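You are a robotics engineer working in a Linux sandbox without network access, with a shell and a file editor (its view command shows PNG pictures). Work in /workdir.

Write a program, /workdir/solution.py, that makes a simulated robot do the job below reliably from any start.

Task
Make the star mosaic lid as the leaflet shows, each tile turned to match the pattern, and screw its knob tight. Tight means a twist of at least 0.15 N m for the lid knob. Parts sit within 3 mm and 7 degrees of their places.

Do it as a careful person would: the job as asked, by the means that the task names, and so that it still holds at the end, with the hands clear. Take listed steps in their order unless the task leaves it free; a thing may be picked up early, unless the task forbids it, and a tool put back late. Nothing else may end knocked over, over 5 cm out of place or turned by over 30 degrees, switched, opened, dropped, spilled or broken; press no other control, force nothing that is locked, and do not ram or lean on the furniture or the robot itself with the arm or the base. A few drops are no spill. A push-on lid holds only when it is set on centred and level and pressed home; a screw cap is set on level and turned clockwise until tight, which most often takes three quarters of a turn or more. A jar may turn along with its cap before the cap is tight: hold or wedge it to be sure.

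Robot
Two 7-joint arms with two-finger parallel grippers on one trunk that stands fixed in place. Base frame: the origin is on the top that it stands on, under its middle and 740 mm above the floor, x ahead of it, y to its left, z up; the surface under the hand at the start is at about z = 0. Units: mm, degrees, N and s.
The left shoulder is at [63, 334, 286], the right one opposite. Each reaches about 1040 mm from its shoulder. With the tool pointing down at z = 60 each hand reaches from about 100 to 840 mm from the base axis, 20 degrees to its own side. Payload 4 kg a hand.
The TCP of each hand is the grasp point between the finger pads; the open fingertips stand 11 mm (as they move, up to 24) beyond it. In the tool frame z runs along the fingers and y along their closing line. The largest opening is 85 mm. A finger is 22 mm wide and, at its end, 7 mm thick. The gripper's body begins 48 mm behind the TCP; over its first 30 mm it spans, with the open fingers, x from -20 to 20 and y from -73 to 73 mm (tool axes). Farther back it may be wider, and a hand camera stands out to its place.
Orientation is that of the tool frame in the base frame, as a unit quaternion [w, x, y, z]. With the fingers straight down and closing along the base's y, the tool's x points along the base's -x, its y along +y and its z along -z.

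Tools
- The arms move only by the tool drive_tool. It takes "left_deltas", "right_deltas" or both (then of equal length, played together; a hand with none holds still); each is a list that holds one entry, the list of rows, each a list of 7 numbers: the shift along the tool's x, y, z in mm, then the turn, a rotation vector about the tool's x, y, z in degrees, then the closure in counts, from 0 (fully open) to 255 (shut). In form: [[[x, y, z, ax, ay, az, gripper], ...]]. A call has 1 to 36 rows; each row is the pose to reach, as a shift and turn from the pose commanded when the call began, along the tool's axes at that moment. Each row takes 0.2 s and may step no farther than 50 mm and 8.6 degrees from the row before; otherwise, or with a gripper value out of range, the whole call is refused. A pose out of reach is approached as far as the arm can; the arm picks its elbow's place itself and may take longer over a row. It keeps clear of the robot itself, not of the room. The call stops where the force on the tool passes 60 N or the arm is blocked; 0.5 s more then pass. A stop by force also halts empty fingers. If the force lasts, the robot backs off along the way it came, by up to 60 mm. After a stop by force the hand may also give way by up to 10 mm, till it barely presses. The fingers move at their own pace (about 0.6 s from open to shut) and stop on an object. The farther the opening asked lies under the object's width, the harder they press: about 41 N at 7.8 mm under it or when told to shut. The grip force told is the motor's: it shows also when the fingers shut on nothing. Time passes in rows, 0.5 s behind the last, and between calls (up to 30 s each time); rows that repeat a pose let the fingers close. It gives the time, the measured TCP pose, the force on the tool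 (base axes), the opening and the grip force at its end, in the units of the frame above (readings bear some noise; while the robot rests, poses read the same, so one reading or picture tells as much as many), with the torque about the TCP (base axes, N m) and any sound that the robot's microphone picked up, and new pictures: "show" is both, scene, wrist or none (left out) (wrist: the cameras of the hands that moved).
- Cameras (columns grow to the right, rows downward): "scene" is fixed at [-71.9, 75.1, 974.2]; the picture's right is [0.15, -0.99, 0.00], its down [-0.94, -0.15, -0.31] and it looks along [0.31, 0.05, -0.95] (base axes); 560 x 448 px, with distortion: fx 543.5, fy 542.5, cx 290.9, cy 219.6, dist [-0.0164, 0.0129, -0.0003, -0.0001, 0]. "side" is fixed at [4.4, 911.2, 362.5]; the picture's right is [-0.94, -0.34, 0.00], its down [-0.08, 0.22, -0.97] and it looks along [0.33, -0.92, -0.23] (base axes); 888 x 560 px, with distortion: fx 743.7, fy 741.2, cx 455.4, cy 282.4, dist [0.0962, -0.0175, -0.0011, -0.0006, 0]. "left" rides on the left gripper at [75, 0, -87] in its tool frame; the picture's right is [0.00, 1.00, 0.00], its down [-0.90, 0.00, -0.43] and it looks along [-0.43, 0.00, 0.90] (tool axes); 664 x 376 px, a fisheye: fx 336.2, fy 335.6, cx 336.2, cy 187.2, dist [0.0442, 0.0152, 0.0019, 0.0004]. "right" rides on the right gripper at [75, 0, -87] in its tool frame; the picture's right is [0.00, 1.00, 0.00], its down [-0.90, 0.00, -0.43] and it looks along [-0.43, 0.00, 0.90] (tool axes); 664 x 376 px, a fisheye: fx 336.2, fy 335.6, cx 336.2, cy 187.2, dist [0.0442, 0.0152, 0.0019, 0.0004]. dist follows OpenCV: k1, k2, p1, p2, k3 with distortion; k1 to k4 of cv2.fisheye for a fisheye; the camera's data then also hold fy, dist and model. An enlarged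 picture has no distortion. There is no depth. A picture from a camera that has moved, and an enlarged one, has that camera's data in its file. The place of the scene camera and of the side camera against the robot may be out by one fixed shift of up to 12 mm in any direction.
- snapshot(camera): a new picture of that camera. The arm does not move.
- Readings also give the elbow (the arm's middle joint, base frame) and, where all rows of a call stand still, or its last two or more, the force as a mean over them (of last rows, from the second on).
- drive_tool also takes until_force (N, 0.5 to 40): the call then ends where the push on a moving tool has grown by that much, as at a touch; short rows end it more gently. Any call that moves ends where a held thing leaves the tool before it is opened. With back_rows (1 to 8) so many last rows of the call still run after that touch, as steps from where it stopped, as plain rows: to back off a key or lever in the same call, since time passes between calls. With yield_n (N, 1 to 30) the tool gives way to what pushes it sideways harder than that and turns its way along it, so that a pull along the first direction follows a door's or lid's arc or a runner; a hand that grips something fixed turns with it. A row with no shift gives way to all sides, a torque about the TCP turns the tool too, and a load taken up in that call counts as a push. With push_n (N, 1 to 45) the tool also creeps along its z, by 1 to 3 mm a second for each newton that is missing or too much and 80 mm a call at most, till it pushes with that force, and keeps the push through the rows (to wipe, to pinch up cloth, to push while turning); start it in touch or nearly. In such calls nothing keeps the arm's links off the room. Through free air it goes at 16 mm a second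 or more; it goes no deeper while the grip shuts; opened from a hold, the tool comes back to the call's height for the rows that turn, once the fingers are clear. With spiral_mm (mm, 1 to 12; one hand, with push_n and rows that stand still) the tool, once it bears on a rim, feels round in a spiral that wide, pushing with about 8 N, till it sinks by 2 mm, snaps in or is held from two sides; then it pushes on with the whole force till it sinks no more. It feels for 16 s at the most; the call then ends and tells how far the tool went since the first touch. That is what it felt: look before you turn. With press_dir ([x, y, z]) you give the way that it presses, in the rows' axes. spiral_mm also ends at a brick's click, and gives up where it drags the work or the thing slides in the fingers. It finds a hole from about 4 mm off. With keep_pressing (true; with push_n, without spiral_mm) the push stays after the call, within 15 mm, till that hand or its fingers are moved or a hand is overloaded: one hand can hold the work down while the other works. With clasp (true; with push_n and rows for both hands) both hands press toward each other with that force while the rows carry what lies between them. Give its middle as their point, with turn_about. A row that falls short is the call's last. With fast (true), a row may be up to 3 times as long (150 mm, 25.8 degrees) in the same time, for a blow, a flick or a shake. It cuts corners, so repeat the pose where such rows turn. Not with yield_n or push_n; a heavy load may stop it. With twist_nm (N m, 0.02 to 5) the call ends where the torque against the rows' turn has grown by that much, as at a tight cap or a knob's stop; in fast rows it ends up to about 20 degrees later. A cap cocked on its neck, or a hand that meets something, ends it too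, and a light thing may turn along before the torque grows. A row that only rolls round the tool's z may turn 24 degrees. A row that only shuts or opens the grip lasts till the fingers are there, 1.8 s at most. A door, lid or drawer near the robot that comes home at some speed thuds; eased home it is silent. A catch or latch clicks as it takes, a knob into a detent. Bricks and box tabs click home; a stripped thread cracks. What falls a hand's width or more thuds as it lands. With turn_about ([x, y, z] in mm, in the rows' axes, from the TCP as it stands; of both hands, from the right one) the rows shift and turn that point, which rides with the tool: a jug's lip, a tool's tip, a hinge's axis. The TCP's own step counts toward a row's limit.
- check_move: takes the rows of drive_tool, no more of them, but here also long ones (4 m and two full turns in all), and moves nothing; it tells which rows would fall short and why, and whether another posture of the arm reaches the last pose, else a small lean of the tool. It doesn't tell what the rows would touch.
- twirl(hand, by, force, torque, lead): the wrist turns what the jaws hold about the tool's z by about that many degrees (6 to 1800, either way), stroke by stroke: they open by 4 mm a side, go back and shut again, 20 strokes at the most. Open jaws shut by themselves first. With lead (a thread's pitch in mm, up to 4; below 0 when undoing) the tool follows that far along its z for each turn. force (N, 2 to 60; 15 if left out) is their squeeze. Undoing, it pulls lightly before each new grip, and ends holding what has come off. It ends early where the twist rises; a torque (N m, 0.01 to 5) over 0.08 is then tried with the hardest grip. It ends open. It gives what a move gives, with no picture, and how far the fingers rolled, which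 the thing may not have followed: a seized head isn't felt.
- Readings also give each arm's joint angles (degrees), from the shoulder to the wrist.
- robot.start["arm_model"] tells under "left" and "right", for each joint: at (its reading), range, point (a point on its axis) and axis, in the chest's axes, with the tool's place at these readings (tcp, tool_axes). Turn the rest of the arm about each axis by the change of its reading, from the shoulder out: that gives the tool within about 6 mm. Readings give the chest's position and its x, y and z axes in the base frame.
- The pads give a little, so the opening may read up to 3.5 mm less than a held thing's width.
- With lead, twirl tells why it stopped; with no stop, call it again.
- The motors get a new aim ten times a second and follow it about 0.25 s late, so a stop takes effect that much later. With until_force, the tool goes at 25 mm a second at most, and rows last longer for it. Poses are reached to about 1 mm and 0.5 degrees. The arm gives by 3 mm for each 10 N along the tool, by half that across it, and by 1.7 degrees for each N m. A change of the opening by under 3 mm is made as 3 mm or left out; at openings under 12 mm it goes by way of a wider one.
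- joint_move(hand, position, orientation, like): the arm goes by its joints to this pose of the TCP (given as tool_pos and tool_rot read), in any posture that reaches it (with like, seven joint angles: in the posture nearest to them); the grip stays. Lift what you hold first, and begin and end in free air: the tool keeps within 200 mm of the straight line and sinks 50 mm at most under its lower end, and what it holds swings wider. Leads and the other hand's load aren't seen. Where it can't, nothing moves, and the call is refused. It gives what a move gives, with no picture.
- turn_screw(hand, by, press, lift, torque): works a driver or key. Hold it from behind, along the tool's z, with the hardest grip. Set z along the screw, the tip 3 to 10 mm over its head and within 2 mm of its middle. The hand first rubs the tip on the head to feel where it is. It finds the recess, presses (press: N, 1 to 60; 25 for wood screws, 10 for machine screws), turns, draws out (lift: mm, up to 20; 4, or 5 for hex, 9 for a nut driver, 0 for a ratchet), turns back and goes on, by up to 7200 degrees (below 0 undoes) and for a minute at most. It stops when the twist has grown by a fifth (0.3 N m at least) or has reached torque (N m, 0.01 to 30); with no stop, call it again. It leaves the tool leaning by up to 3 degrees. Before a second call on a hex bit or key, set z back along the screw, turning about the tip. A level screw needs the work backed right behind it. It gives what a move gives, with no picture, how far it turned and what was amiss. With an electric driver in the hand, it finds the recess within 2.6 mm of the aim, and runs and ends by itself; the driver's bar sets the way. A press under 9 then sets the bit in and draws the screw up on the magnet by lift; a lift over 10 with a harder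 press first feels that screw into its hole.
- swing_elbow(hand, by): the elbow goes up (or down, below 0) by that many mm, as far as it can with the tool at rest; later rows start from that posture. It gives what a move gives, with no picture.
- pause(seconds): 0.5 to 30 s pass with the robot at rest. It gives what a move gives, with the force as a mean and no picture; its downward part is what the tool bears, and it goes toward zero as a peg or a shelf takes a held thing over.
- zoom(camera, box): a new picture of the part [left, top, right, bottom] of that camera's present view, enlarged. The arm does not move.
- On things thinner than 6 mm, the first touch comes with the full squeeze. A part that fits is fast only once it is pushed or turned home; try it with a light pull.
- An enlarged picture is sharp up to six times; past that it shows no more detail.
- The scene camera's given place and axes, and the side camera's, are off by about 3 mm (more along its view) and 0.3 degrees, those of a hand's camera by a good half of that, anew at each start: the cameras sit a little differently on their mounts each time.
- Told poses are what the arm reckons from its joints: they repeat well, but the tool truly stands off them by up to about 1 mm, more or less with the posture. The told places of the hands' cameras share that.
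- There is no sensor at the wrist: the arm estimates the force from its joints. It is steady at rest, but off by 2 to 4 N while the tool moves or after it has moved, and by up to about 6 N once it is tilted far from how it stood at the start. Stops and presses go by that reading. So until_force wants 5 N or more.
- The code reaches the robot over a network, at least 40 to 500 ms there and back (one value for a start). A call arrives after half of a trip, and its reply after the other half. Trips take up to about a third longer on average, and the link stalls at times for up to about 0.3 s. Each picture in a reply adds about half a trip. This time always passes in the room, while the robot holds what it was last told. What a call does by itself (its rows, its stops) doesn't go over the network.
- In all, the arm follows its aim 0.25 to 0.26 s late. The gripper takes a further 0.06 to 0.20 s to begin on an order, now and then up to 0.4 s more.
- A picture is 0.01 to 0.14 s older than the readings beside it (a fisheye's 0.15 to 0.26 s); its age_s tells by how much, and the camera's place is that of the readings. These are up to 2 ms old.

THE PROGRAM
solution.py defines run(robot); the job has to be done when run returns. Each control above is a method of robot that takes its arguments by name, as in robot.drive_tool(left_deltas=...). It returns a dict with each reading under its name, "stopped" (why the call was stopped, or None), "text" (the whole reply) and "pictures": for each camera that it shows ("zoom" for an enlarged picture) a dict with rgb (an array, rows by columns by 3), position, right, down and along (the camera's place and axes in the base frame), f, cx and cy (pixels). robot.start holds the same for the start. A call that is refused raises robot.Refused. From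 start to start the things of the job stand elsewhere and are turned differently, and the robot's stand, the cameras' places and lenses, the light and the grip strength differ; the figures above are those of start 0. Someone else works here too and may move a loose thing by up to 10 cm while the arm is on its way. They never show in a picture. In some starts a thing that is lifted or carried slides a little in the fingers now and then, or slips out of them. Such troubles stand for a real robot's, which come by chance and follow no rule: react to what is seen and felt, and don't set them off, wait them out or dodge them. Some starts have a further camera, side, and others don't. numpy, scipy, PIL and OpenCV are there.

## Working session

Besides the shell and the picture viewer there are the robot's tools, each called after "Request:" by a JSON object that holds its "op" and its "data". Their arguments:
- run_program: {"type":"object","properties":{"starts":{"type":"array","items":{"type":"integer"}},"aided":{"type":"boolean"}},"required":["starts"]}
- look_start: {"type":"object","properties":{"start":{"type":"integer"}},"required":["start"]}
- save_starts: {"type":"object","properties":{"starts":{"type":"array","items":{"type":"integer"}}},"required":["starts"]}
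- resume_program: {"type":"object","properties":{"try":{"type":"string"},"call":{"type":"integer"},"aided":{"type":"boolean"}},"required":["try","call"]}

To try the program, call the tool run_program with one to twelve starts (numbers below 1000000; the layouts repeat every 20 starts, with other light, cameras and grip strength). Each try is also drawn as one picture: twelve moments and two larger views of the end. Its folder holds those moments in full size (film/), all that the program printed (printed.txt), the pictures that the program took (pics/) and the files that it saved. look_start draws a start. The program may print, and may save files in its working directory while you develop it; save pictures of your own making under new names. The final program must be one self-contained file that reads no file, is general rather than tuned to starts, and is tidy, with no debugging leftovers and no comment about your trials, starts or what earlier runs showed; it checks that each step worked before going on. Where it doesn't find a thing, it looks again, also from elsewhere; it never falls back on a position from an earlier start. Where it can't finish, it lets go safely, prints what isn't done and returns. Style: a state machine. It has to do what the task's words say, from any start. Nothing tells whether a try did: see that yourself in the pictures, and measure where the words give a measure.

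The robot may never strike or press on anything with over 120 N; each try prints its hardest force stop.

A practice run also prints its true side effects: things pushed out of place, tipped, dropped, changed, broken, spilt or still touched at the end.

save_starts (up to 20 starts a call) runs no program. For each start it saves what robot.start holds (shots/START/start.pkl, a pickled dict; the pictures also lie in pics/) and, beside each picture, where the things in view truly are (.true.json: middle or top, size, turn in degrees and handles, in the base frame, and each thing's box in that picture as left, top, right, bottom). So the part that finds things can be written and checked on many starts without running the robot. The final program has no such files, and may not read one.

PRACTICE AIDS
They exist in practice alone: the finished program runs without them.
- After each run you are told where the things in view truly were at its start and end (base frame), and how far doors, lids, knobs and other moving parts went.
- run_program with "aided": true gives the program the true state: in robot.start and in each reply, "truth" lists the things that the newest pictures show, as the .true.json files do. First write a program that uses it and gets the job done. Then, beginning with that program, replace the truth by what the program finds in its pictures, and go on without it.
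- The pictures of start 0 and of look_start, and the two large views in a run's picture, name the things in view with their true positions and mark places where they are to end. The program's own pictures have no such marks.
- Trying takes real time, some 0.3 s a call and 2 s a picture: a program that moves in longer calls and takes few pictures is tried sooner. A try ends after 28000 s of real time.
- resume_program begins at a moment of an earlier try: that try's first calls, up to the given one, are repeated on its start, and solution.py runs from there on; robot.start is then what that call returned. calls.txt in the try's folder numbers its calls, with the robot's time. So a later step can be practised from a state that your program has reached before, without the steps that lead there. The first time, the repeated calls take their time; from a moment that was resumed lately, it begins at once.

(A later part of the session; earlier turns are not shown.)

View /workdir/pics/scenes0.png

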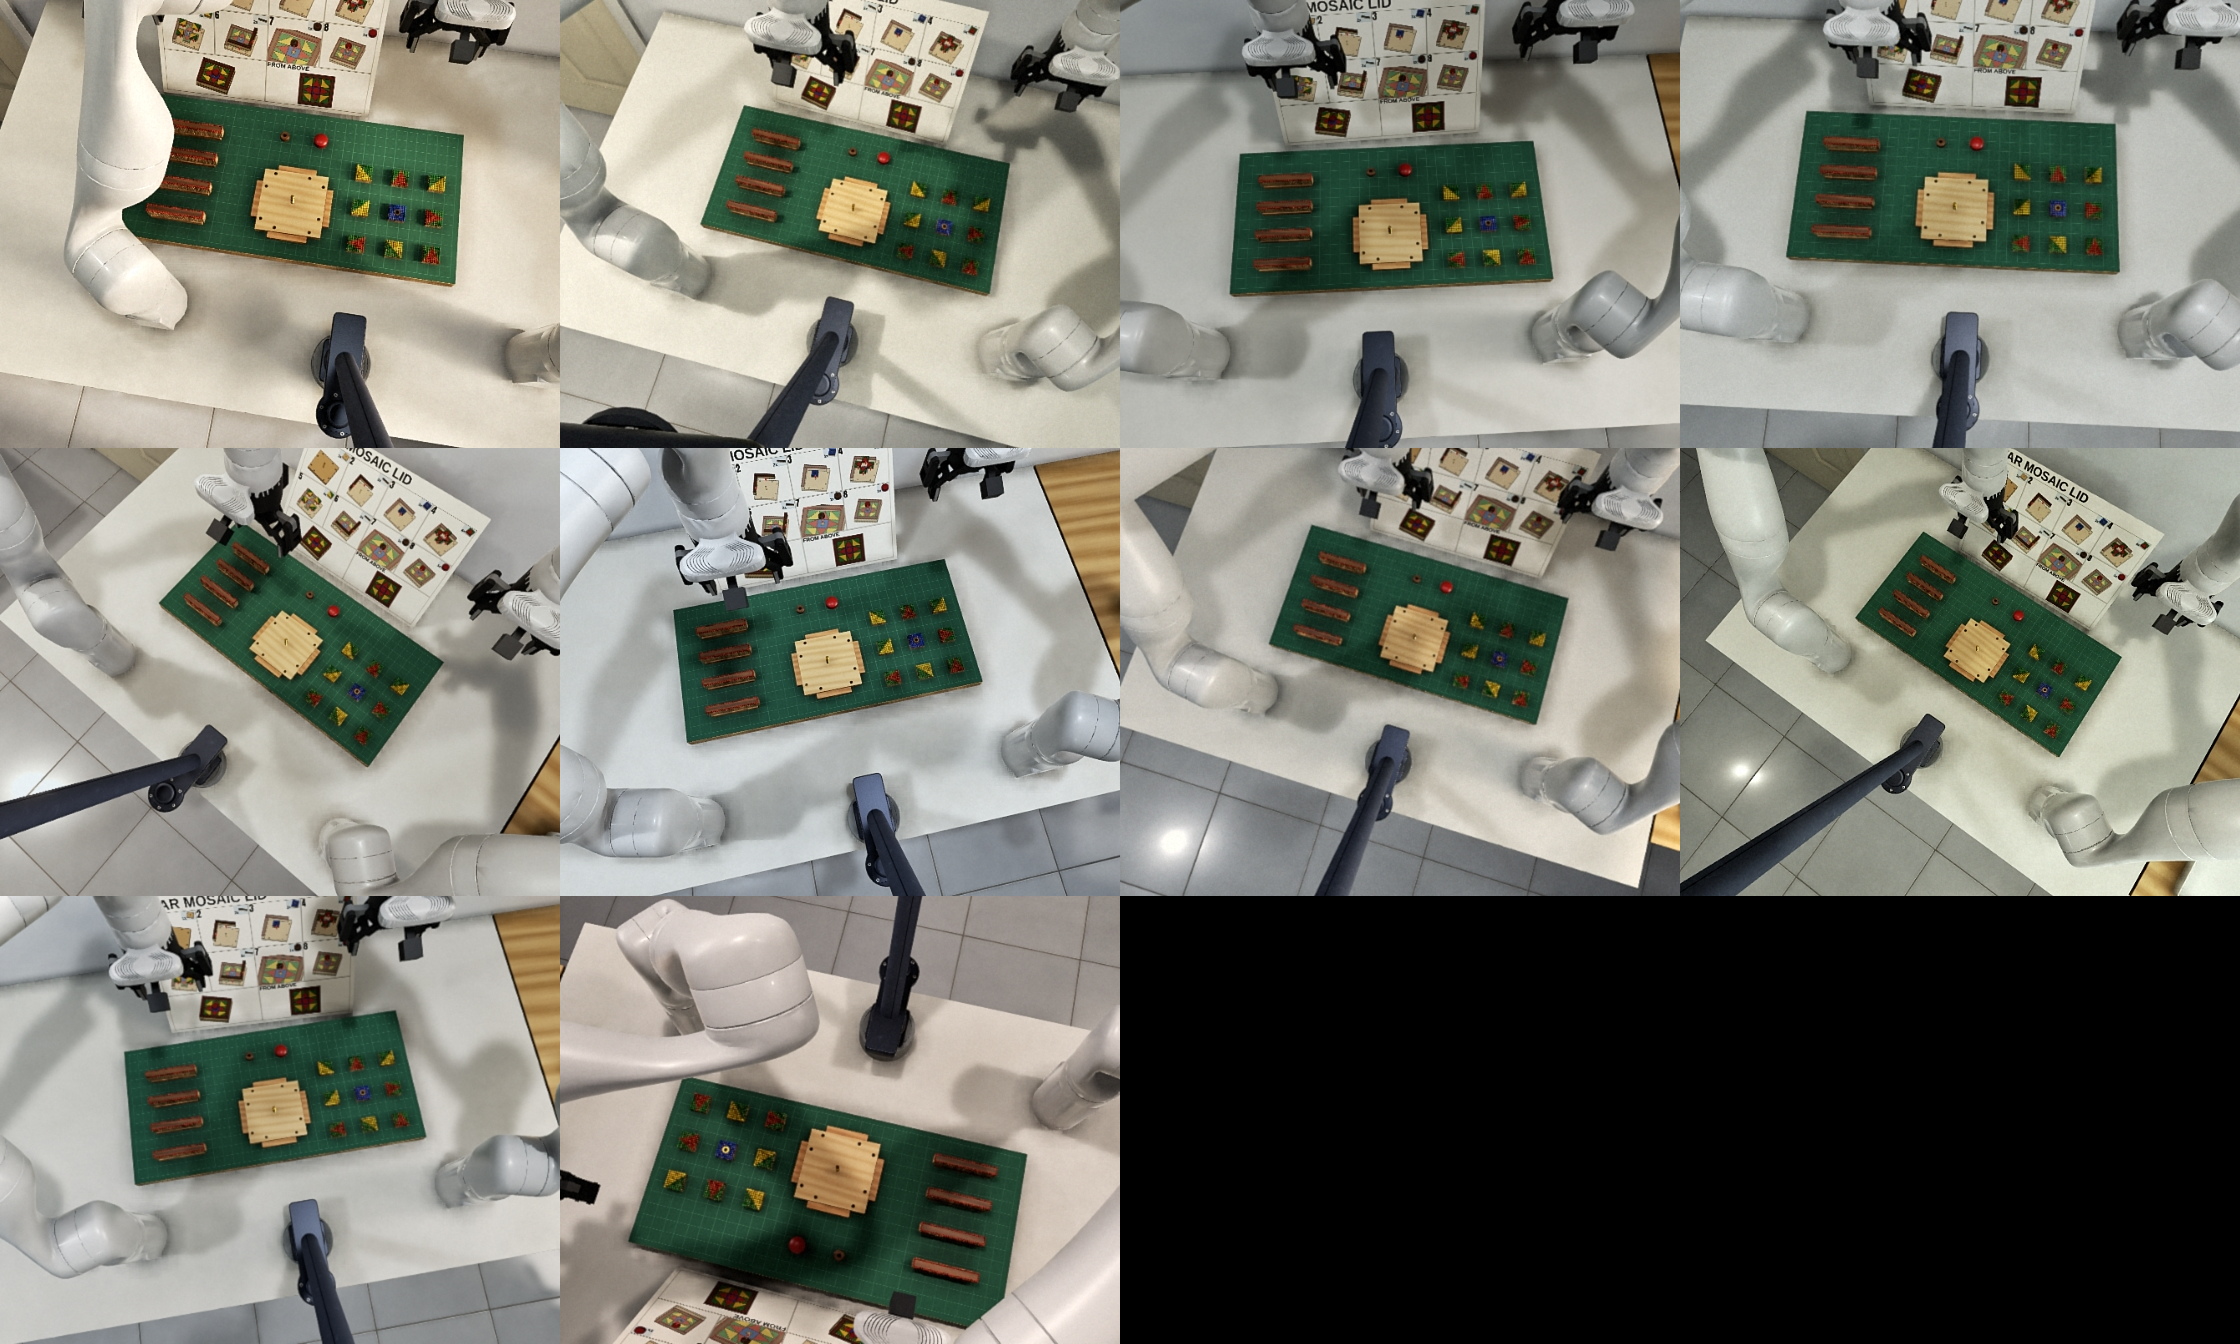

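View /workdir/pics/scenes1.png

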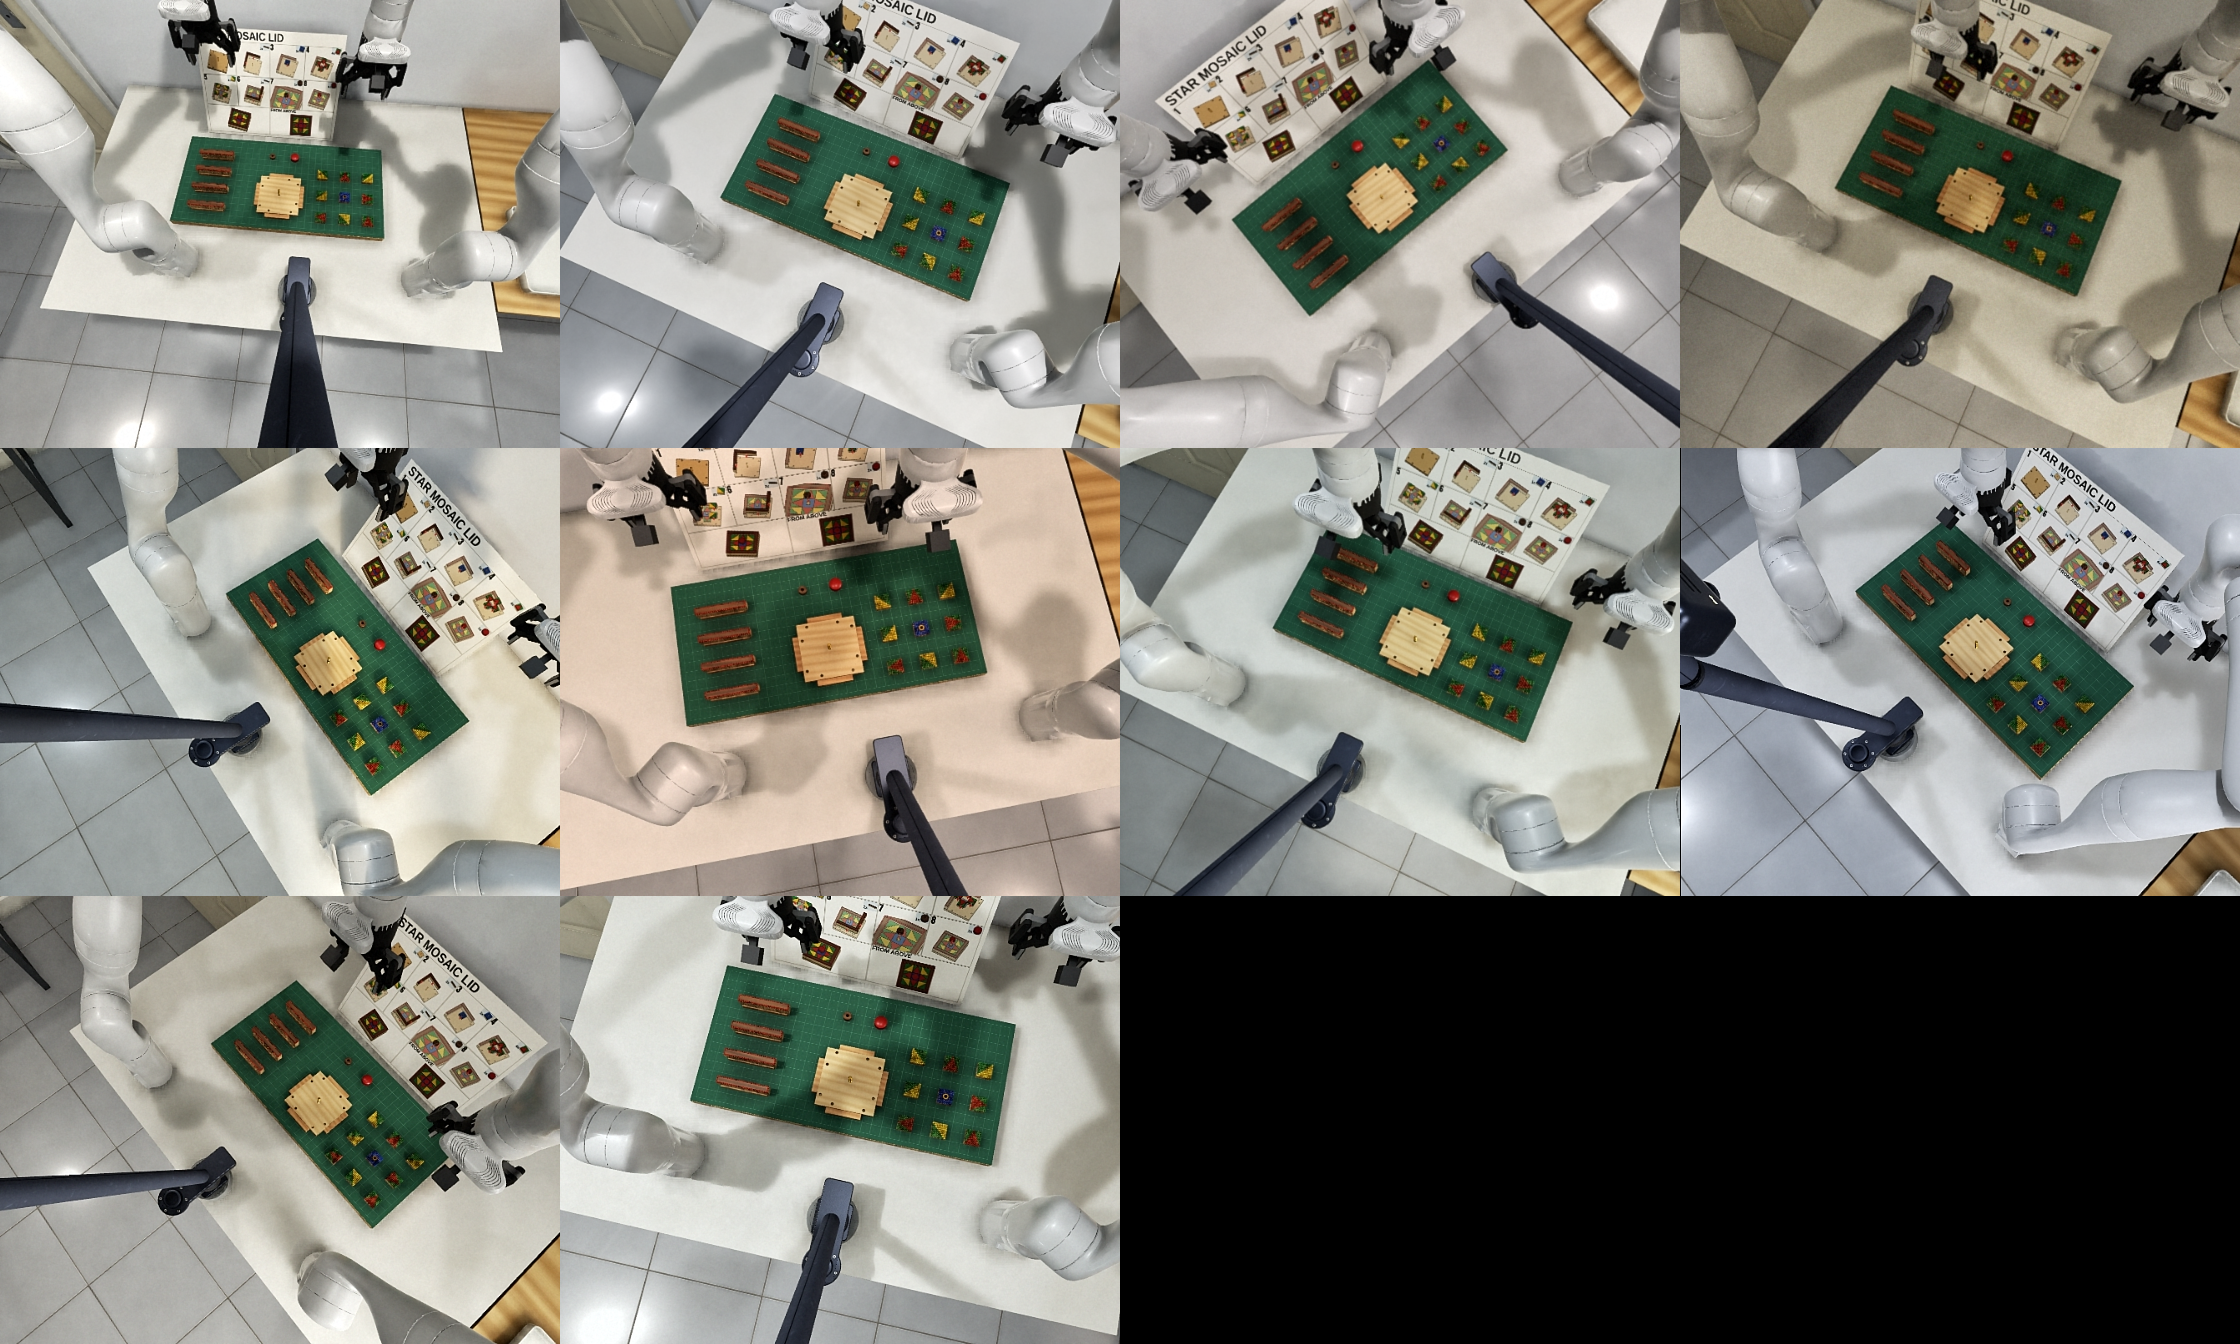

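```bash
cd /workdir; python3 -c "
import json
for f in ['shots/1/pics/000_scene.true.json','shots/1/pics/000_side.true.json']:
  for t in json.load(open(f))['things']:
    if 'blank' in t['name'] or 'leaf' in t['name']: print(t)
"
```

```text
{'name': 'lid blank', 'centre': [272.0, 25.0, 50.0], 'size': [120.0, 120.0, 45.0], 'yaw': -90.0, 'tilt': 0, 'foot_top_z': [27.0, 72.0], 'box': [258, 179, 327, 245]}
{'name': 'lid blank', 'centre': [272.0, 25.0, 50.0], 'size': [120.0, 120.0, 45.0], 'yaw': -90.0, 'tilt': 0, 'foot_top_z': [27.0, 72.0], 'box': [380, 347, 509, 415]}
```

```bash
mkdir -p /workdir/dev; cd /workdir; cat > dev/base.py <<'E'
import numpy as np, cv2, json, pickle
from scipy.spatial.transform import Rotation as Rot

def quat2R(q):
    return Rot.from_quat([q[1], q[2], q[3], q[0]]).as_matrix()
def R2quat(R):
    x, y, z, w = Rot.from_matrix(R).as_quat()
    return [float(w), float(x), float(y), float(z)]
DOWN = np.diag([-1.0, 1.0, -1.0])
def Rz(d): return Rot.from_euler('z', d, degrees=True).as_matrix()
def down(yaw, pitch=0.0):
    return Rz(yaw) @ DOWN @ Rot.from_euler('y', pitch, degrees=True).as_matrix()

class Arm:
    def __init__(s, robot, side):
        s.r, s.side = robot, side
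        st = robot.start
        s.p = np.array(st[side + '_tool_pos'], float); s.R = quat2R(st[side + '_tool_rot']); s.g = 0
        s.last = st
    def note(s, o):
        s.last = o
        s.mp = np.array(o[s.side + '_tool_pos']); s.mR = quat2R(o[s.side + '_tool_rot'])
        return o
    def go(s, p=None, R=None, g=None, step=40, astep=8, hold=0, **kw):
        p = s.p if p is None else np.array(p, float); R = s.R if R is None else R
        g = s.g if g is None else g
        while True:
            d = s.R.T @ (p - s.p); rv = Rot.from_matrix(s.R.T @ R).as_rotvec(degrees=True)
            n = max(1, int(np.ceil(max(np.linalg.norm(d) / step, np.linalg.norm(rv) / astep))))
            m = min(n, 36 - hold)
            rows = [[*(d * (i + 1) / n), *(rv * (i + 1) / n), g] for i in range(m)]
            rows += [rows[-1]] * hold
            rows = [[float(v) for v in r[:6]] + [int(r[6])] for r in rows]
            o = s.note(s.r.drive_tool(**{s.side + '_deltas': [rows]}, **kw))
            s.g = g
            if o['stopped']:
                s.p, s.R = s.mp.copy(), s.mR.copy()
                return o
            s.p = s.p + s.R @ (d * m / n); s.R = s.R @ Rot.from_rotvec(rv * m / n, degrees=True).as_matrix()
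            if m == n: return o

def keep(name, pic, extra=None):
    pickle.dump({'pic': pic, 'extra': extra}, open(name + '.pkl', 'wb'))
    cv2.imwrite(name + '.png', pic['rgb'][:, :, ::-1])
E
cat > dev/ex1.py <<'E'
def run(robot):
    L, R = Arm(robot, 'left'), Arm(robot, 'right')
    print(robot.start.get('truth'))
    # start 3
    o = L.go([330, 250, 300]); print(o['text'])
    o = R.go([380, -250, 300]); print(o['text'])
    z = robot.zoom(camera='scene', box=[170, 0, 420, 120]); keep('zs', z['pictures']['zoom']); print(z['text']); print({k:v for k,v in z['pictures']['zoom'].items() if k!='rgb'}, z['pictures']['zoom']['rgb'].shape)
    o = R.go([400, 4, 270], down(0, -25), show='wrist'); print(o['text']); keep('leaf', o['pictures']['right'])
    for i, b in enumerate([[130,0,340,120],[330,0,540,120],[130,100,340,220],[330,100,540,220],[130,200,340,320],[330,200,540,320]]):
        z = robot.zoom(camera='right', box=b); keep(f'zl{i}', z['pictures']['zoom'])
    print({k:v for k,v in z['pictures']['zoom'].items() if k!='rgb'}, z['pictures']['zoom']['rgb'].shape)
    o = R.go([272, 25, 130], down(0), show='wrist'); keep('blank', o['pictures']['right']); print(o['text'])
    z = robot.zoom(camera='right', box=[210, 40, 460, 260]); keep('zblank', z['pictures']['zoom'])
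    o = R.go([282, -168, 130], down(0), show='wrist'); keep('tiles', o['pictures']['right'])
    z = robot.zoom(camera='right', box=[210, 40, 460, 260]); keep('ztiles', z['pictures']['zoom'])
    o = R.go([400, 25, 130], down(0), show='wrist'); keep('knob', o['pictures']['right'])
    z = robot.zoom(camera='right', box=[210, 80, 460, 260]); keep('zknob', z['pictures']['zoom'])
    o = R.go([380, -250, 300])
    o = L.go([300, 230, 150], show='wrist'); keep('bars', o['pictures']['left'])
    z = robot.zoom(camera='left', box=[210, 40, 460, 260]); keep('zbars', z['pictures']['zoom'])
    print(o.get('truth'))
E
cat dev/base.py dev/ex1.py > solution.py
```

```text
(no output)
```

Request:
{"op": "run_program", "data": {"starts": [3], "aided": true}}

```text
start 3: the program ran to its end; ended at 20 s after 19 calls; force stops 0; side effects: none; picture: runs/002_start3/film.png
truly, at the start (base frame, mm): frame bar middle [217.0, 230.0, 44.0], turned -90.0 degrees; frame bar middle [275.0, 230.0, 44.0], turned -90.0 degrees; frame bar middle [333.0, 230.0, 44.0], turned -90.0 degrees; frame bar middle [391.0, 230.0, 44.0], turned -90.0 degrees; centre tile middle [282.0, -168.0, 34.0], turned -90.0 degrees; point tile middle [212.0, -100.0, 34.0], turned 0.0 degrees; point tile middle [212.0, -236.0, 34.0], turned -90.0 degrees; point tile middle [282.0, -236.0, 34.0], turned -180.0 degrees; point tile middle [352.0, -168.0, 34.0], turned -90.0 degrees; corner tile middle [212.0, -168.0, 34.0], turned 90.0 degrees; corner tile middle [282.0, -100.0, 34.0], turned 0.0 degrees; corner tile middle [352.0, -100.0, 34.0], turned -90.0 degrees; corner tile middle [352.0, -236.0, 34.0], turned 0.0 degrees; wooden collar middle [407.0, 60.0, 32.0], turned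 -90.0 degrees; lid knob middle [407.0, -10.0, 36.0], turned -90.0 degrees; mosaic lid leaflet middle [592.0, 4.0, 133.0], turned -90.0 degrees
truly, at the end (base frame, mm): frame bar middle [217.0, 230.0, 44.0], turned -90.0 degrees; frame bar middle [275.0, 230.0, 44.0], turned -90.0 degrees; frame bar middle [333.0, 230.0, 44.0], turned -90.0 degrees; frame bar middle [391.0, 230.0, 44.0], turned -90.0 degrees; centre tile middle [282.0, -168.0, 34.0], turned -90.0 degrees; point tile middle [212.0, -100.0, 34.0], turned 0.0 degrees; point tile middle [212.0, -236.0, 34.0], turned -90.0 degrees; point tile middle [282.0, -236.0, 34.0], turned -180.0 degrees; point tile middle [352.0, -168.0, 34.0], turned -90.0 degrees; corner tile middle [212.0, -168.0, 34.0], turned 90.0 degrees; corner tile middle [282.0, -100.0, 34.0], turned 0.0 degrees; corner tile middle [352.0, -100.0, 34.0], turned -90.0 degrees; corner tile middle [352.0, -236.0, 34.0], turned 0.0 degrees; wooden collar middle [407.0, 60.0, 32.0], turned -90.0 degrees; lid knob middle [407.0, -10.0, 36.0], turned -90.0 degrees; lid blank middle [272.0, 25.0, 50.0], turned -90.0 degrees
idth: 85.1
right_finger_force: 0.0
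right_joint angles: [19.9, 43.2, -62.4, 106.4, 45.2, 59.4, 78.4]
right_elbow: [330.0, -241.1, 595.9]
right joints allow a turn about the tool's z of: [350.0, -120.0]
chest position: [0.1, 0.0, 285.9]
chest axes: [[1.0, 0.0, 0.0], [0.0, 1.0, 0.0], [0.0, 0.0, 1.0]]
[{'name': 'frame bar', 'centre': [217.0, 230.0, 44.0], 'size': [105.0, 14.0, 32.0], 'yaw': -90.0, 'tilt': 0, 'foot_top_z': [28.0, 60.0]}, {'name': 'frame bar', 'centre': [275.0, 230.0, 44.0], 'size': [105.0, 14.0, 32.0], 'yaw': -90.0, 'tilt': 0, 'foot_top_z': [28.0, 60.0]}, {'name': 'frame bar', 'centre': [333.0, 230.0, 44.0], 'size': [105.0, 14.0, 32.0], 'yaw': -90.0, 'tilt': 0, 'foot_top_z': [28.0, 60.0]}, {'name': 'frame bar', 'centre': [391.0, 230.0, 44.0], 'size': [105.0, 14.0, 32.0], 'yaw': -90.0, 'tilt': 0, 'foot_top_z': [28.0, 60.0]}, {'name': 'centre tile', 'centre': [282.0, -168.0, 34.0], 'size': [30.0, 30.0, 14.0], 'yaw': -90.0, 'tilt': 0, 'foot_top_z': [27.0, 41.0]}, {'name': 'point tile', 'centre': [212.0, -100.0, 34.0], 'size': [30.0, 30.0, 14.0], 'yaw': 0.0, 'tilt': 0, 'foot_top_z': [27.0, 41.0]}, {'name': 'point tile', 'centre': [212.0, -236.0, 34.0], 'size': [30.0, 30.0, 14.0], 'yaw': -90.0, 'tilt': 0, 'foot_top_z': [27.0, 41.0]}, {'name': 'point tile', 'centre': [282.0, -236.0, 34.0], 'size': [30.0, 30.0, 14.0], 'yaw': -180.0, 'tilt': 0, 'foot_top_z': [27.0, 41.0]}, {'name': 'point tile', 'centre': [352.0, -168.0, 34.0], 'size': [30.0, 30.0, 14.0], 'yaw': -90.0, 'tilt': 0, 'foot_top_z': [27.0, 41.0]}, {'name': 'corner tile', 'centre': [212.0, -168.0, 34.0], 'size': [30.0, 30.0, 14.0], 'yaw': 90.0, 'tilt': 0, 'foot_top_z': [27.0, 41.0]}, {'name': 'corner tile', 'centre': [282.0, -100.0, 34.0], 'size': [30.0, 30.0, 14.0], 'yaw': 0.0, 'tilt': 0, 'foot_top_z': [27.0, 41.0]}, {'name': 'corner tile',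 'centre': [352.0, -100.0, 34.0], 'size': [30.0, 30.0, 14.0], 'yaw': -90.0, 'tilt': 0, 'foot_top_z': [27.0, 41.0]}, {'name': 'corner tile', 'centre': [352.0, -236.0, 34.0], 'size': [30.0, 30.0, 14.0], 'yaw': 0.0, 'tilt': 0, 'foot_top_z': [27.0, 41.0]}, {'name': 'wooden collar', 'centre': [407.0, 60.0, 32.0], 'size': [18.0, 17.0, 10.0], 'yaw': -90.0, 'tilt': 0, 'foot_top_z': [27.0, 37.0]}, {'name': 'lid knob', 'centre': [407.0, -10.0, 36.0], 'size': [26.0, 26.0, 18.0], 'yaw': -90.0, 'tilt': 0, 'foot_top_z': [27.0, 45.0]}, {'name': 'lid blank', 'centre': [272.0, 25.0, 50.0], 'size': [120.0, 120.0, 45.0], 'yaw': -90.0, 'tilt': 0, 'foot_top_z': [27.0, 72.0]}]
```

```bash
cd /workdir; ls -R runs/002_start3 | head -80; head -c 5000 runs/002_start3/printed.txt; cat runs/002_start3/calls.txt
```

```text
runs/002_start3:
bars.pkl
bars.png
blank.pkl
blank.png
calls.txt
film
film.png
knob.pkl
knob.png
leaf.pkl
leaf.png
pics
printed.txt
solution.py
tiles.pkl
tiles.png
zbars.pkl
zbars.png
zblank.pkl
zblank.png
zknob.pkl
zknob.png
zl0.pkl
zl0.png
zl1.pkl
zl1.png
zl2.pkl
zl2.png
zl3.pkl
zl3.png
zl4.pkl
zl4.png
zl5.pkl
zl5.png
zs.pkl
zs.png
ztiles.pkl
ztiles.png

runs/002_start3/film:
00_0s.png
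01_0s.png
02_6s.png
03_6s.png
04_6s.png
05_12s.png
06_12s.png
07_18s.png
08_18s.png
09_18s.png
10_20s.png
11_20s.png

runs/002_start3/pics:
000_left.json
000_left.png
000_right.json
000_right.png
000_scene.json
000_scene.png
000_side.json
000_side.png
003_zoom.json
003_zoom.png
004_right.json
004_right.png
006_zoom.json
006_zoom.png
007_zoom.json
007_zoom.png
008_zoom.json
008_zoom.png
009_zoom.json
009_zoom.png
010_zoom.json
010_zoom.png
011_zoom.json
011_zoom.png
012_right.json
[{'name': 'frame bar', 'centre': [217.0, 230.0, 44.0], 'size': [105.0, 14.0, 32.0], 'yaw': -90.0, 'tilt': 0, 'foot_top_z': [28.0, 60.0]}, {'name': 'frame bar', 'centre': [275.0, 230.0, 44.0], 'size': [105.0, 14.0, 32.0], 'yaw': -90.0, 'tilt': 0, 'foot_top_z': [28.0, 60.0]}, {'name': 'frame bar', 'centre': [333.0, 230.0, 44.0], 'size': [105.0, 14.0, 32.0], 'yaw': -90.0, 'tilt': 0, 'foot_top_z': [28.0, 60.0]}, {'name': 'frame bar', 'centre': [391.0, 230.0, 44.0], 'size': [105.0, 14.0, 32.0], 'yaw': -90.0, 'tilt': 0, 'foot_top_z': [28.0, 60.0]}, {'name': 'centre tile', 'centre': [282.0, -168.0, 34.0], 'size': [30.0, 30.0, 14.0], 'yaw': -90.0, 'tilt': 0, 'foot_top_z': [27.0, 41.0]}, {'name': 'point tile', 'centre': [212.0, -100.0, 34.0], 'size': [30.0, 30.0, 14.0], 'yaw': 0.0, 'tilt': 0, 'foot_top_z': [27.0, 41.0]}, {'name': 'point tile', 'centre': [212.0, -236.0, 34.0], 'size': [30.0, 30.0, 14.0], 'yaw': -90.0, 'tilt': 0, 'foot_top_z': [27.0, 41.0]}, {'name': 'point tile', 'centre': [282.0, -236.0, 34.0], 'size': [30.0, 30.0, 14.0], 'yaw': -180.0, 'tilt': 0, 'foot_top_z': [27.0, 41.0]}, {'name': 'point tile', 'centre': [352.0, -168.0, 34.0], 'size': [30.0, 30.0, 14.0], 'yaw': -90.0, 'tilt': 0, 'foot_top_z': [27.0, 41.0]}, {'name': 'corner tile', 'centre': [212.0, -168.0, 34.0], 'size': [30.0, 30.0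, 14.0], 'yaw': 90.0, 'tilt': 0, 'foot_top_z': [27.0, 41.0]}, {'name': 'corner tile', 'centre': [282.0, -100.0, 34.0], 'size': [30.0, 30.0, 14.0], 'yaw': 0.0, 'tilt': 0, 'foot_top_z': [27.0, 41.0]}, {'name': 'corner tile', 'centre': [352.0, -100.0, 34.0], 'size': [30.0, 30.0, 14.0], 'yaw': -90.0, 'tilt': 0, 'foot_top_z': [27.0, 41.0]}, {'name': 'corner tile', 'centre': [352.0, -236.0, 34.0], 'size': [30.0, 30.0, 14.0], 'yaw': 0.0, 'tilt': 0, 'foot_top_z': [27.0, 41.0]}, {'name': 'wooden collar', 'centre': [407.0, 60.0, 32.0], 'size': [18.0, 17.0, 10.0], 'yaw': -90.0, 'tilt': 0, 'foot_top_z': [27.0, 37.0]}, {'name': 'lid knob', 'centre': [407.0, -10.0, 36.0], 'size': [26.0, 26.0, 18.0], 'yaw': -90.0, 'tilt': 0, 'foot_top_z': [27.0, 45.0]}, {'name': 'mosaic lid leaflet', 'centre': [592.0, 4.0, 133.0], 'size': [420.0, 193.0, 265.0], 'yaw': -90.0, 'tilt': 0, 'foot_top_z': [0.0, 265.0]}]
clock: 1.6
left_tool_pos: [329.7, 250.0, 300.4]
left_tool_rot: [0.002, -0.001, 1.0, -0.002]
left_wrist_force: [-2.1, 0.4, 0.0]
left_moment: [-0.05, -0.14, -0.15]
left_gripper_width: 85.1
left_finger_force: 0.0
left_joint angles: [-10.7, -2.2, -25.5, 109.8, -1.1, 71.9, 165.4]
left_elbow: [40.0, 332.0, 705.9]
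right_tool_pos: [465.9, -281.2, 290.6]
right_tool_rot: [0.0, -0.002, 1.0, -0.001]
right_wrist_force: [-0.1, 0.1, 0.2]
right_moment: [-0.03, -0.01, 0.0]
right_gripper_width: 85.1
right_finger_force: 0.1
right_joint angles: [-40.7, 38.1, -83.4, 90.6, 38.0, 85.6, 135.7]
right_elbow: [245.9, -503.8, 621.0]
left joints allow a turn about the tool's z of: [10.0, -340.0]
chest position: [0.1, 0.0, 285.9]
chest axes: [[1.0, 0.0, 0.0], [0.0, 1.0, 0.0], [0.0, 0.0, 1.0]]
clock: 2.8
left_tool_pos: [329.8, 249.6, 299.9]
left_tool_rot: [-0.001, 0.0, 1.0, 0.0]
left_wrist_force: [-2.1, 0.2, 0.7]
left_moment: [0.1, -0.13, -0.2]
left_gripper_width: 85.1
left_finger_force: 0.1
left_joint angles: [-10.5, -1.8, -25.7, 109.6, -0.9, 72.1, 165.1]
left_elbow: [42.9, 332.8, 706.0]
right_tool_pos: [379.9, -250.6, 299.5]
right_tool_rot: [0.003, -0.001, 1.0, -0.002]
right_wrist_force: [0.3, -1.7, 1.0]
right_moment: [0.51, -0.08, -0.17]
right_gripper_width: 85.1
right_finger_force: 0.1
right_joint angles: [-49.3, 29.7, -93.7, 102.3, 30.3, 81.1, 130.0]
right_elbow: [183.1, -492.0, 655.0]
right joints allow a turn about the tool's z of: [340.0, -80.0]
chest position: [0.1, 0.0, 285.9]
chest axes: [[1.0, 0.0, 0.0], [0.0, 1.0, 0.0], [0.0, 0.0, 1.0]]
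2.23 times; it has an f, cx and cy of its own
{'position': array([ -8.7, -11.4, 989.3]), 'right': array([ 0.0504, -0.9987,  0.    ]), 'down': array([-0.9636, -0.0486, -0.2627]), 'along': array([ 0.2624,  0.0132, -0.9649]), 'f': 1189.0, 'cx': 270.8, 'cy': 523.6, 'age_s': 0.068} (445, 560, 3)
clock: 5.8
left_tool_pos: [329.8, 249.5, 300.0]
left_tool_rot: [0.0, 0.0, 1.0, 0.0]
left_wrist_force: [-2.1, 0.1, 0.7]
left_moment: [0.12, -0.13, -0.19]
left_gripper_width: 85.1
left_finger_force: 0.0
left_joint angles: [-10.5, -1.9, -25.7, 109.6, -0.9, 72.1, 165.1]
left_elbow: [42.9, 332.8, 706.0]
right_tool_pos: [400.9, 3.1, 270.1]
right_tool_rot: [0.217, 0.001, 0.976, -0.001]
right_wrist_force: [-0.5, -1.3, 0.4]
right_moment: [0.29, -0.18, 0.12]
right_gripper_width: 85.1
right_finger_force: 0.1
right_joint angles: [14.9, 27.6, -62.2, 99.6, 53.0, 68.6, 85.8]
right_elbow: [246.1, -290.1, 661.0]
right joints allow a turn about the tool's z of: [280.0, -100.0]
chest position: [0.1, 0.0, 285.9]
chest axes: [[1.0, 0.0, 0.0], [0.0, 1.0, 0.0], [0.0, 0.0, 1.0]]
{'position': array([296. ,   3.3, 317.6]), 'right': array([ 0.0025,  1.    , -0.002 ]), 'down': array([ 6.353e-01, -1.000e-04,  7.723e-01]), 'along': array([ 0.7723, -0.0032, -0.6353]), 1 1.6 s drive_tool
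2 2.8 s drive_tool
3 2.9 s zoom
4 5.8 s drive_tool
5 6.0 s zoom
6 6.2 s zoom
7 6.3 s zoom
8 6.5 s zoom
9 6.7 s zoom
10 6.9 s zoom
11 9.3 s drive_tool
12 9.5 s zoom
13 11.9 s drive_tool
14 12.1 s zoom
15 14.7 s drive_tool
16 14.9 s zoom
17 18.1 s drive_tool
18 19.5 s drive_tool
19 19.7 s zoom
```

View /workdir/runs/002_start3/leaf.png

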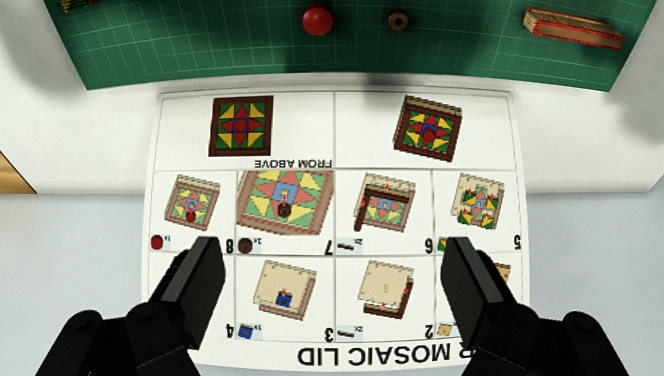

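```bash
cd /workdir/runs/002_start3; python3 -c "
import cv2,numpy as np
ims=[cv2.imread(f'zl{i}.png') for i in range(6)]
print([i.shape for i in ims])
m=np.vstack([np.hstack(ims[2*r:2*r+2]) for r in range(3)])
cv2.imwrite('/workdir/pics/leafz.png',m[::-1,::-1])
ims=[cv2.imread(f'{i}.png') for i in ['blank','zblank','tiles','ztiles','knob','zknob','bars','zbars']]
print([i.shape for i in ims])
ims=[cv2.copyMakeBorder(i,0,600-i.shape[0],0,700-i.shape[1],0) for i in ims]
cv2.imwrite('/workdir/pics/parts0.png',np.vstack([np.hstack(ims[2*r:2*r+2]) for r in range(2)]))
cv2.imwrite('/workdir/pics/parts1.png',np.vstack([np.hstack(ims[2*r:2*r+2]) for r in range(2,4)]))
"
```

```text
[(664, 664, 3), (664, 664, 3), (664, 664, 3), (664, 664, 3), (664, 664, 3), (664, 664, 3)]
[(376, 664, 3), (664, 664, 3), (376, 664, 3), (664, 664, 3), (376, 664, 3), (664, 664, 3), (376, 664, 3), (664, 664, 3)]Traceback (most recent call last):
  File "<string>", line 9, in <module>
    ims=[cv2.copyMakeBorder(i,0,600-i.shape[0],0,700-i.shape[1],0) for i in ims]
         ~~~~~~~~~~~~~~~~~~^^^^^^^^^^^^^^^^^^^^^^^^^^^^^^^^^^^^^^^
cv2.error: OpenCV(4.12.0) /io/opencv/modules/core/src/copy.cpp:1160: error: (-215:Assertion failed) top >= 0 && bottom >= 0 && left >= 0 && right >= 0 && _src.dims() <= 2 in function 'copyMakeBorder'
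```

View /workdir/pics/leafz.png

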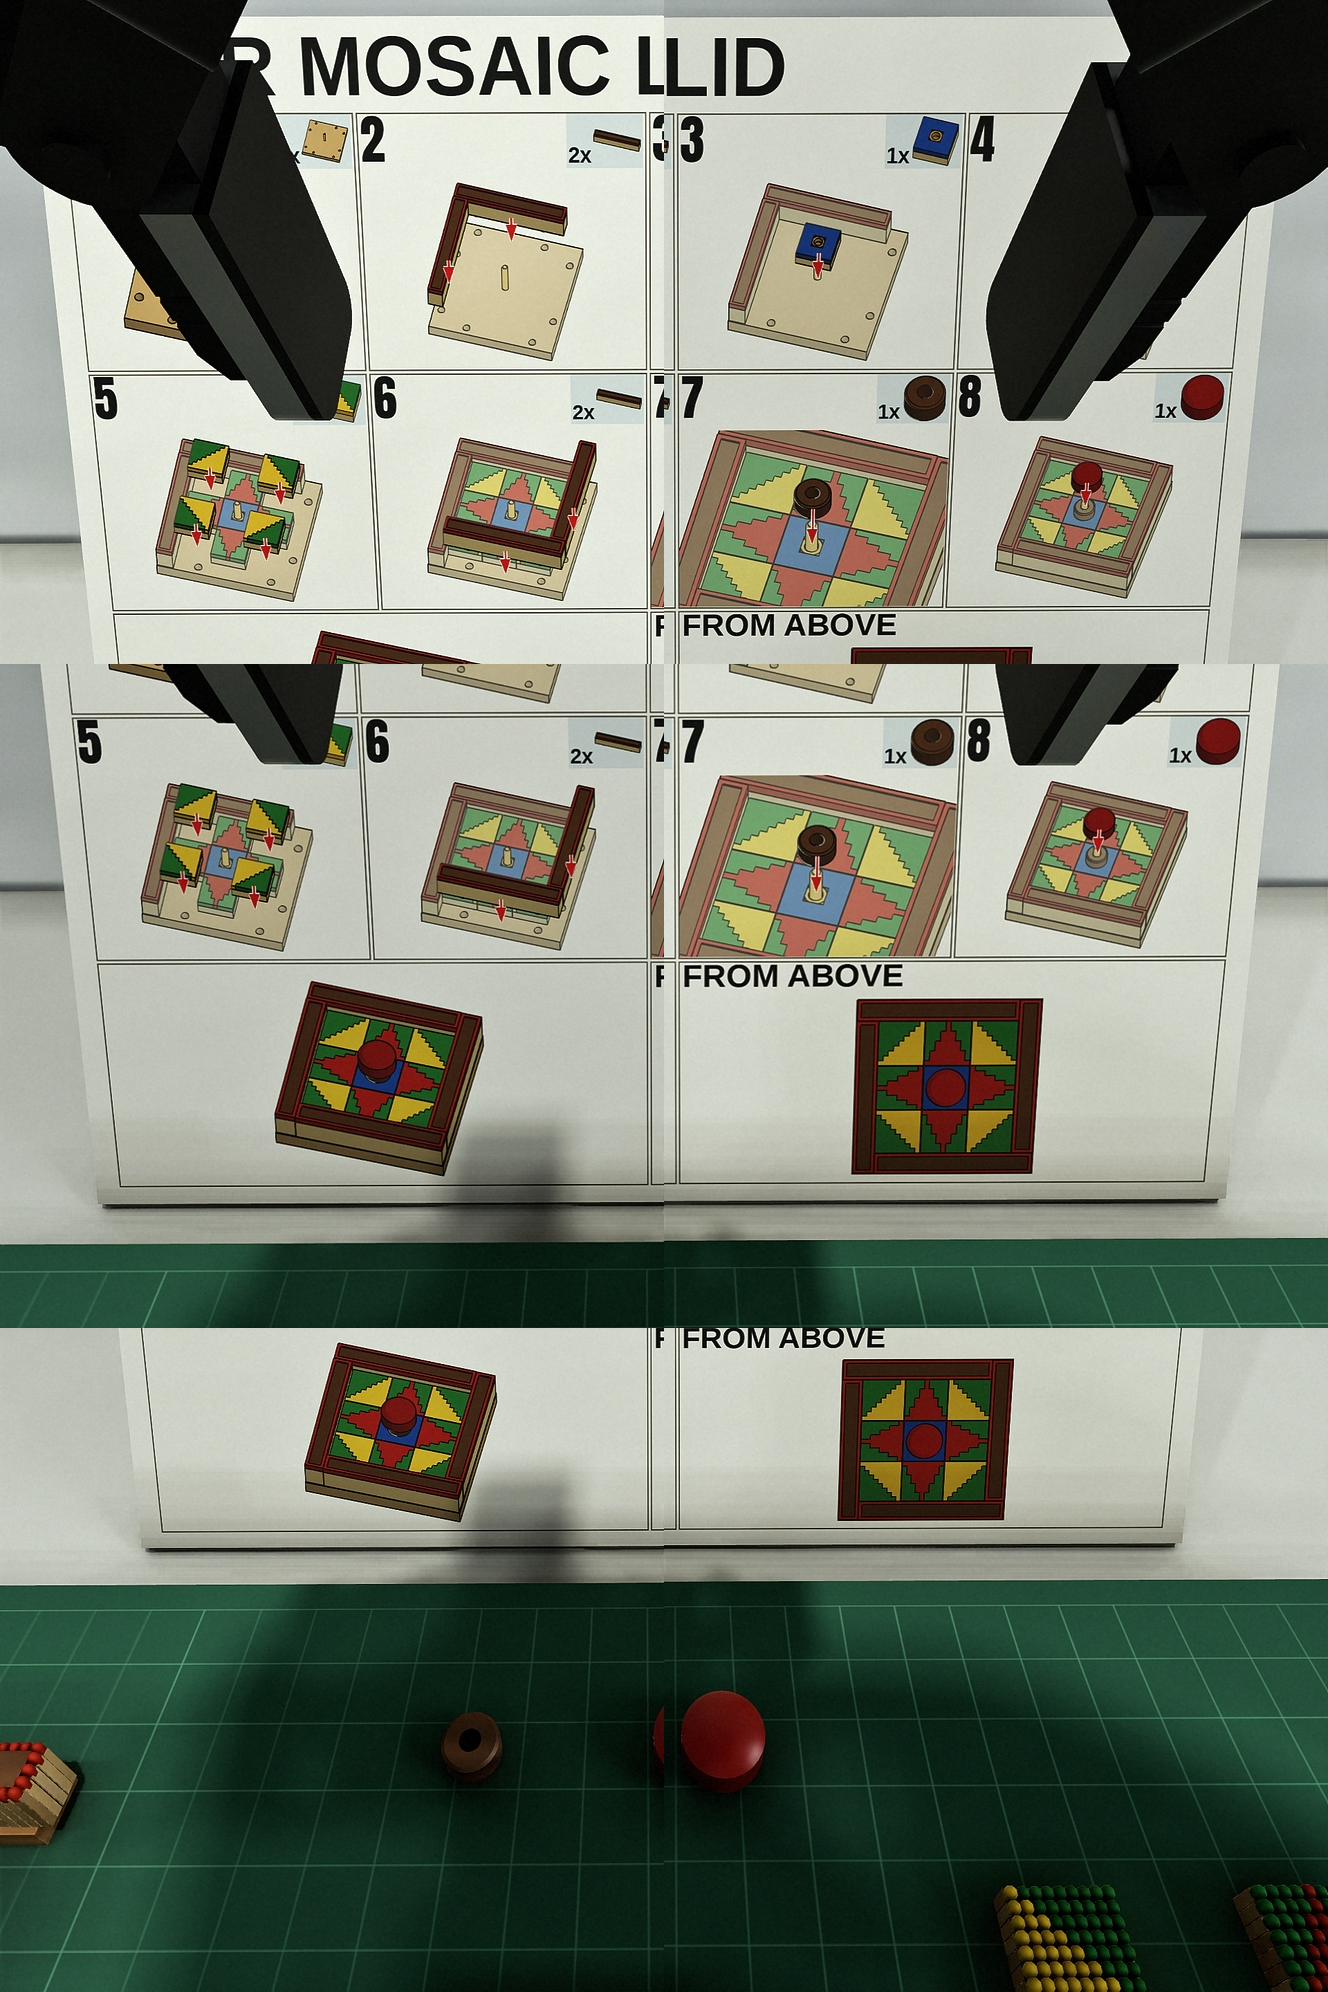

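View /workdir/pics/parts0.png

```text
The path /workdir/pics/parts0.png does not exist. Please provide a valid path.
```

View /workdir/pics/parts1.png

```text
The path /workdir/pics/parts1.png does not exist. Please provide a valid path.
```

```bash
cd /workdir/runs/002_start3; python3 -c "
import cv2,numpy as np
ims=[cv2.imread(f'{i}.png') for i in ['blank','zblank','tiles','ztiles','knob','zknob','bars','zbars']]
ims=[cv2.copyMakeBorder(i,0,664-i.shape[0],0,664-i.shape[1],0) for i in ims]
cv2.imwrite('/workdir/pics/parts0.png',np.vstack([np.hstack(ims[2*r:2*r+2]) for r in range(2)]))
cv2.imwrite('/workdir/pics/parts1.png',np.vstack([np.hstack(ims[2*r:2*r+2]) for r in range(2,4)]))
"
```

```text
(no output)
```

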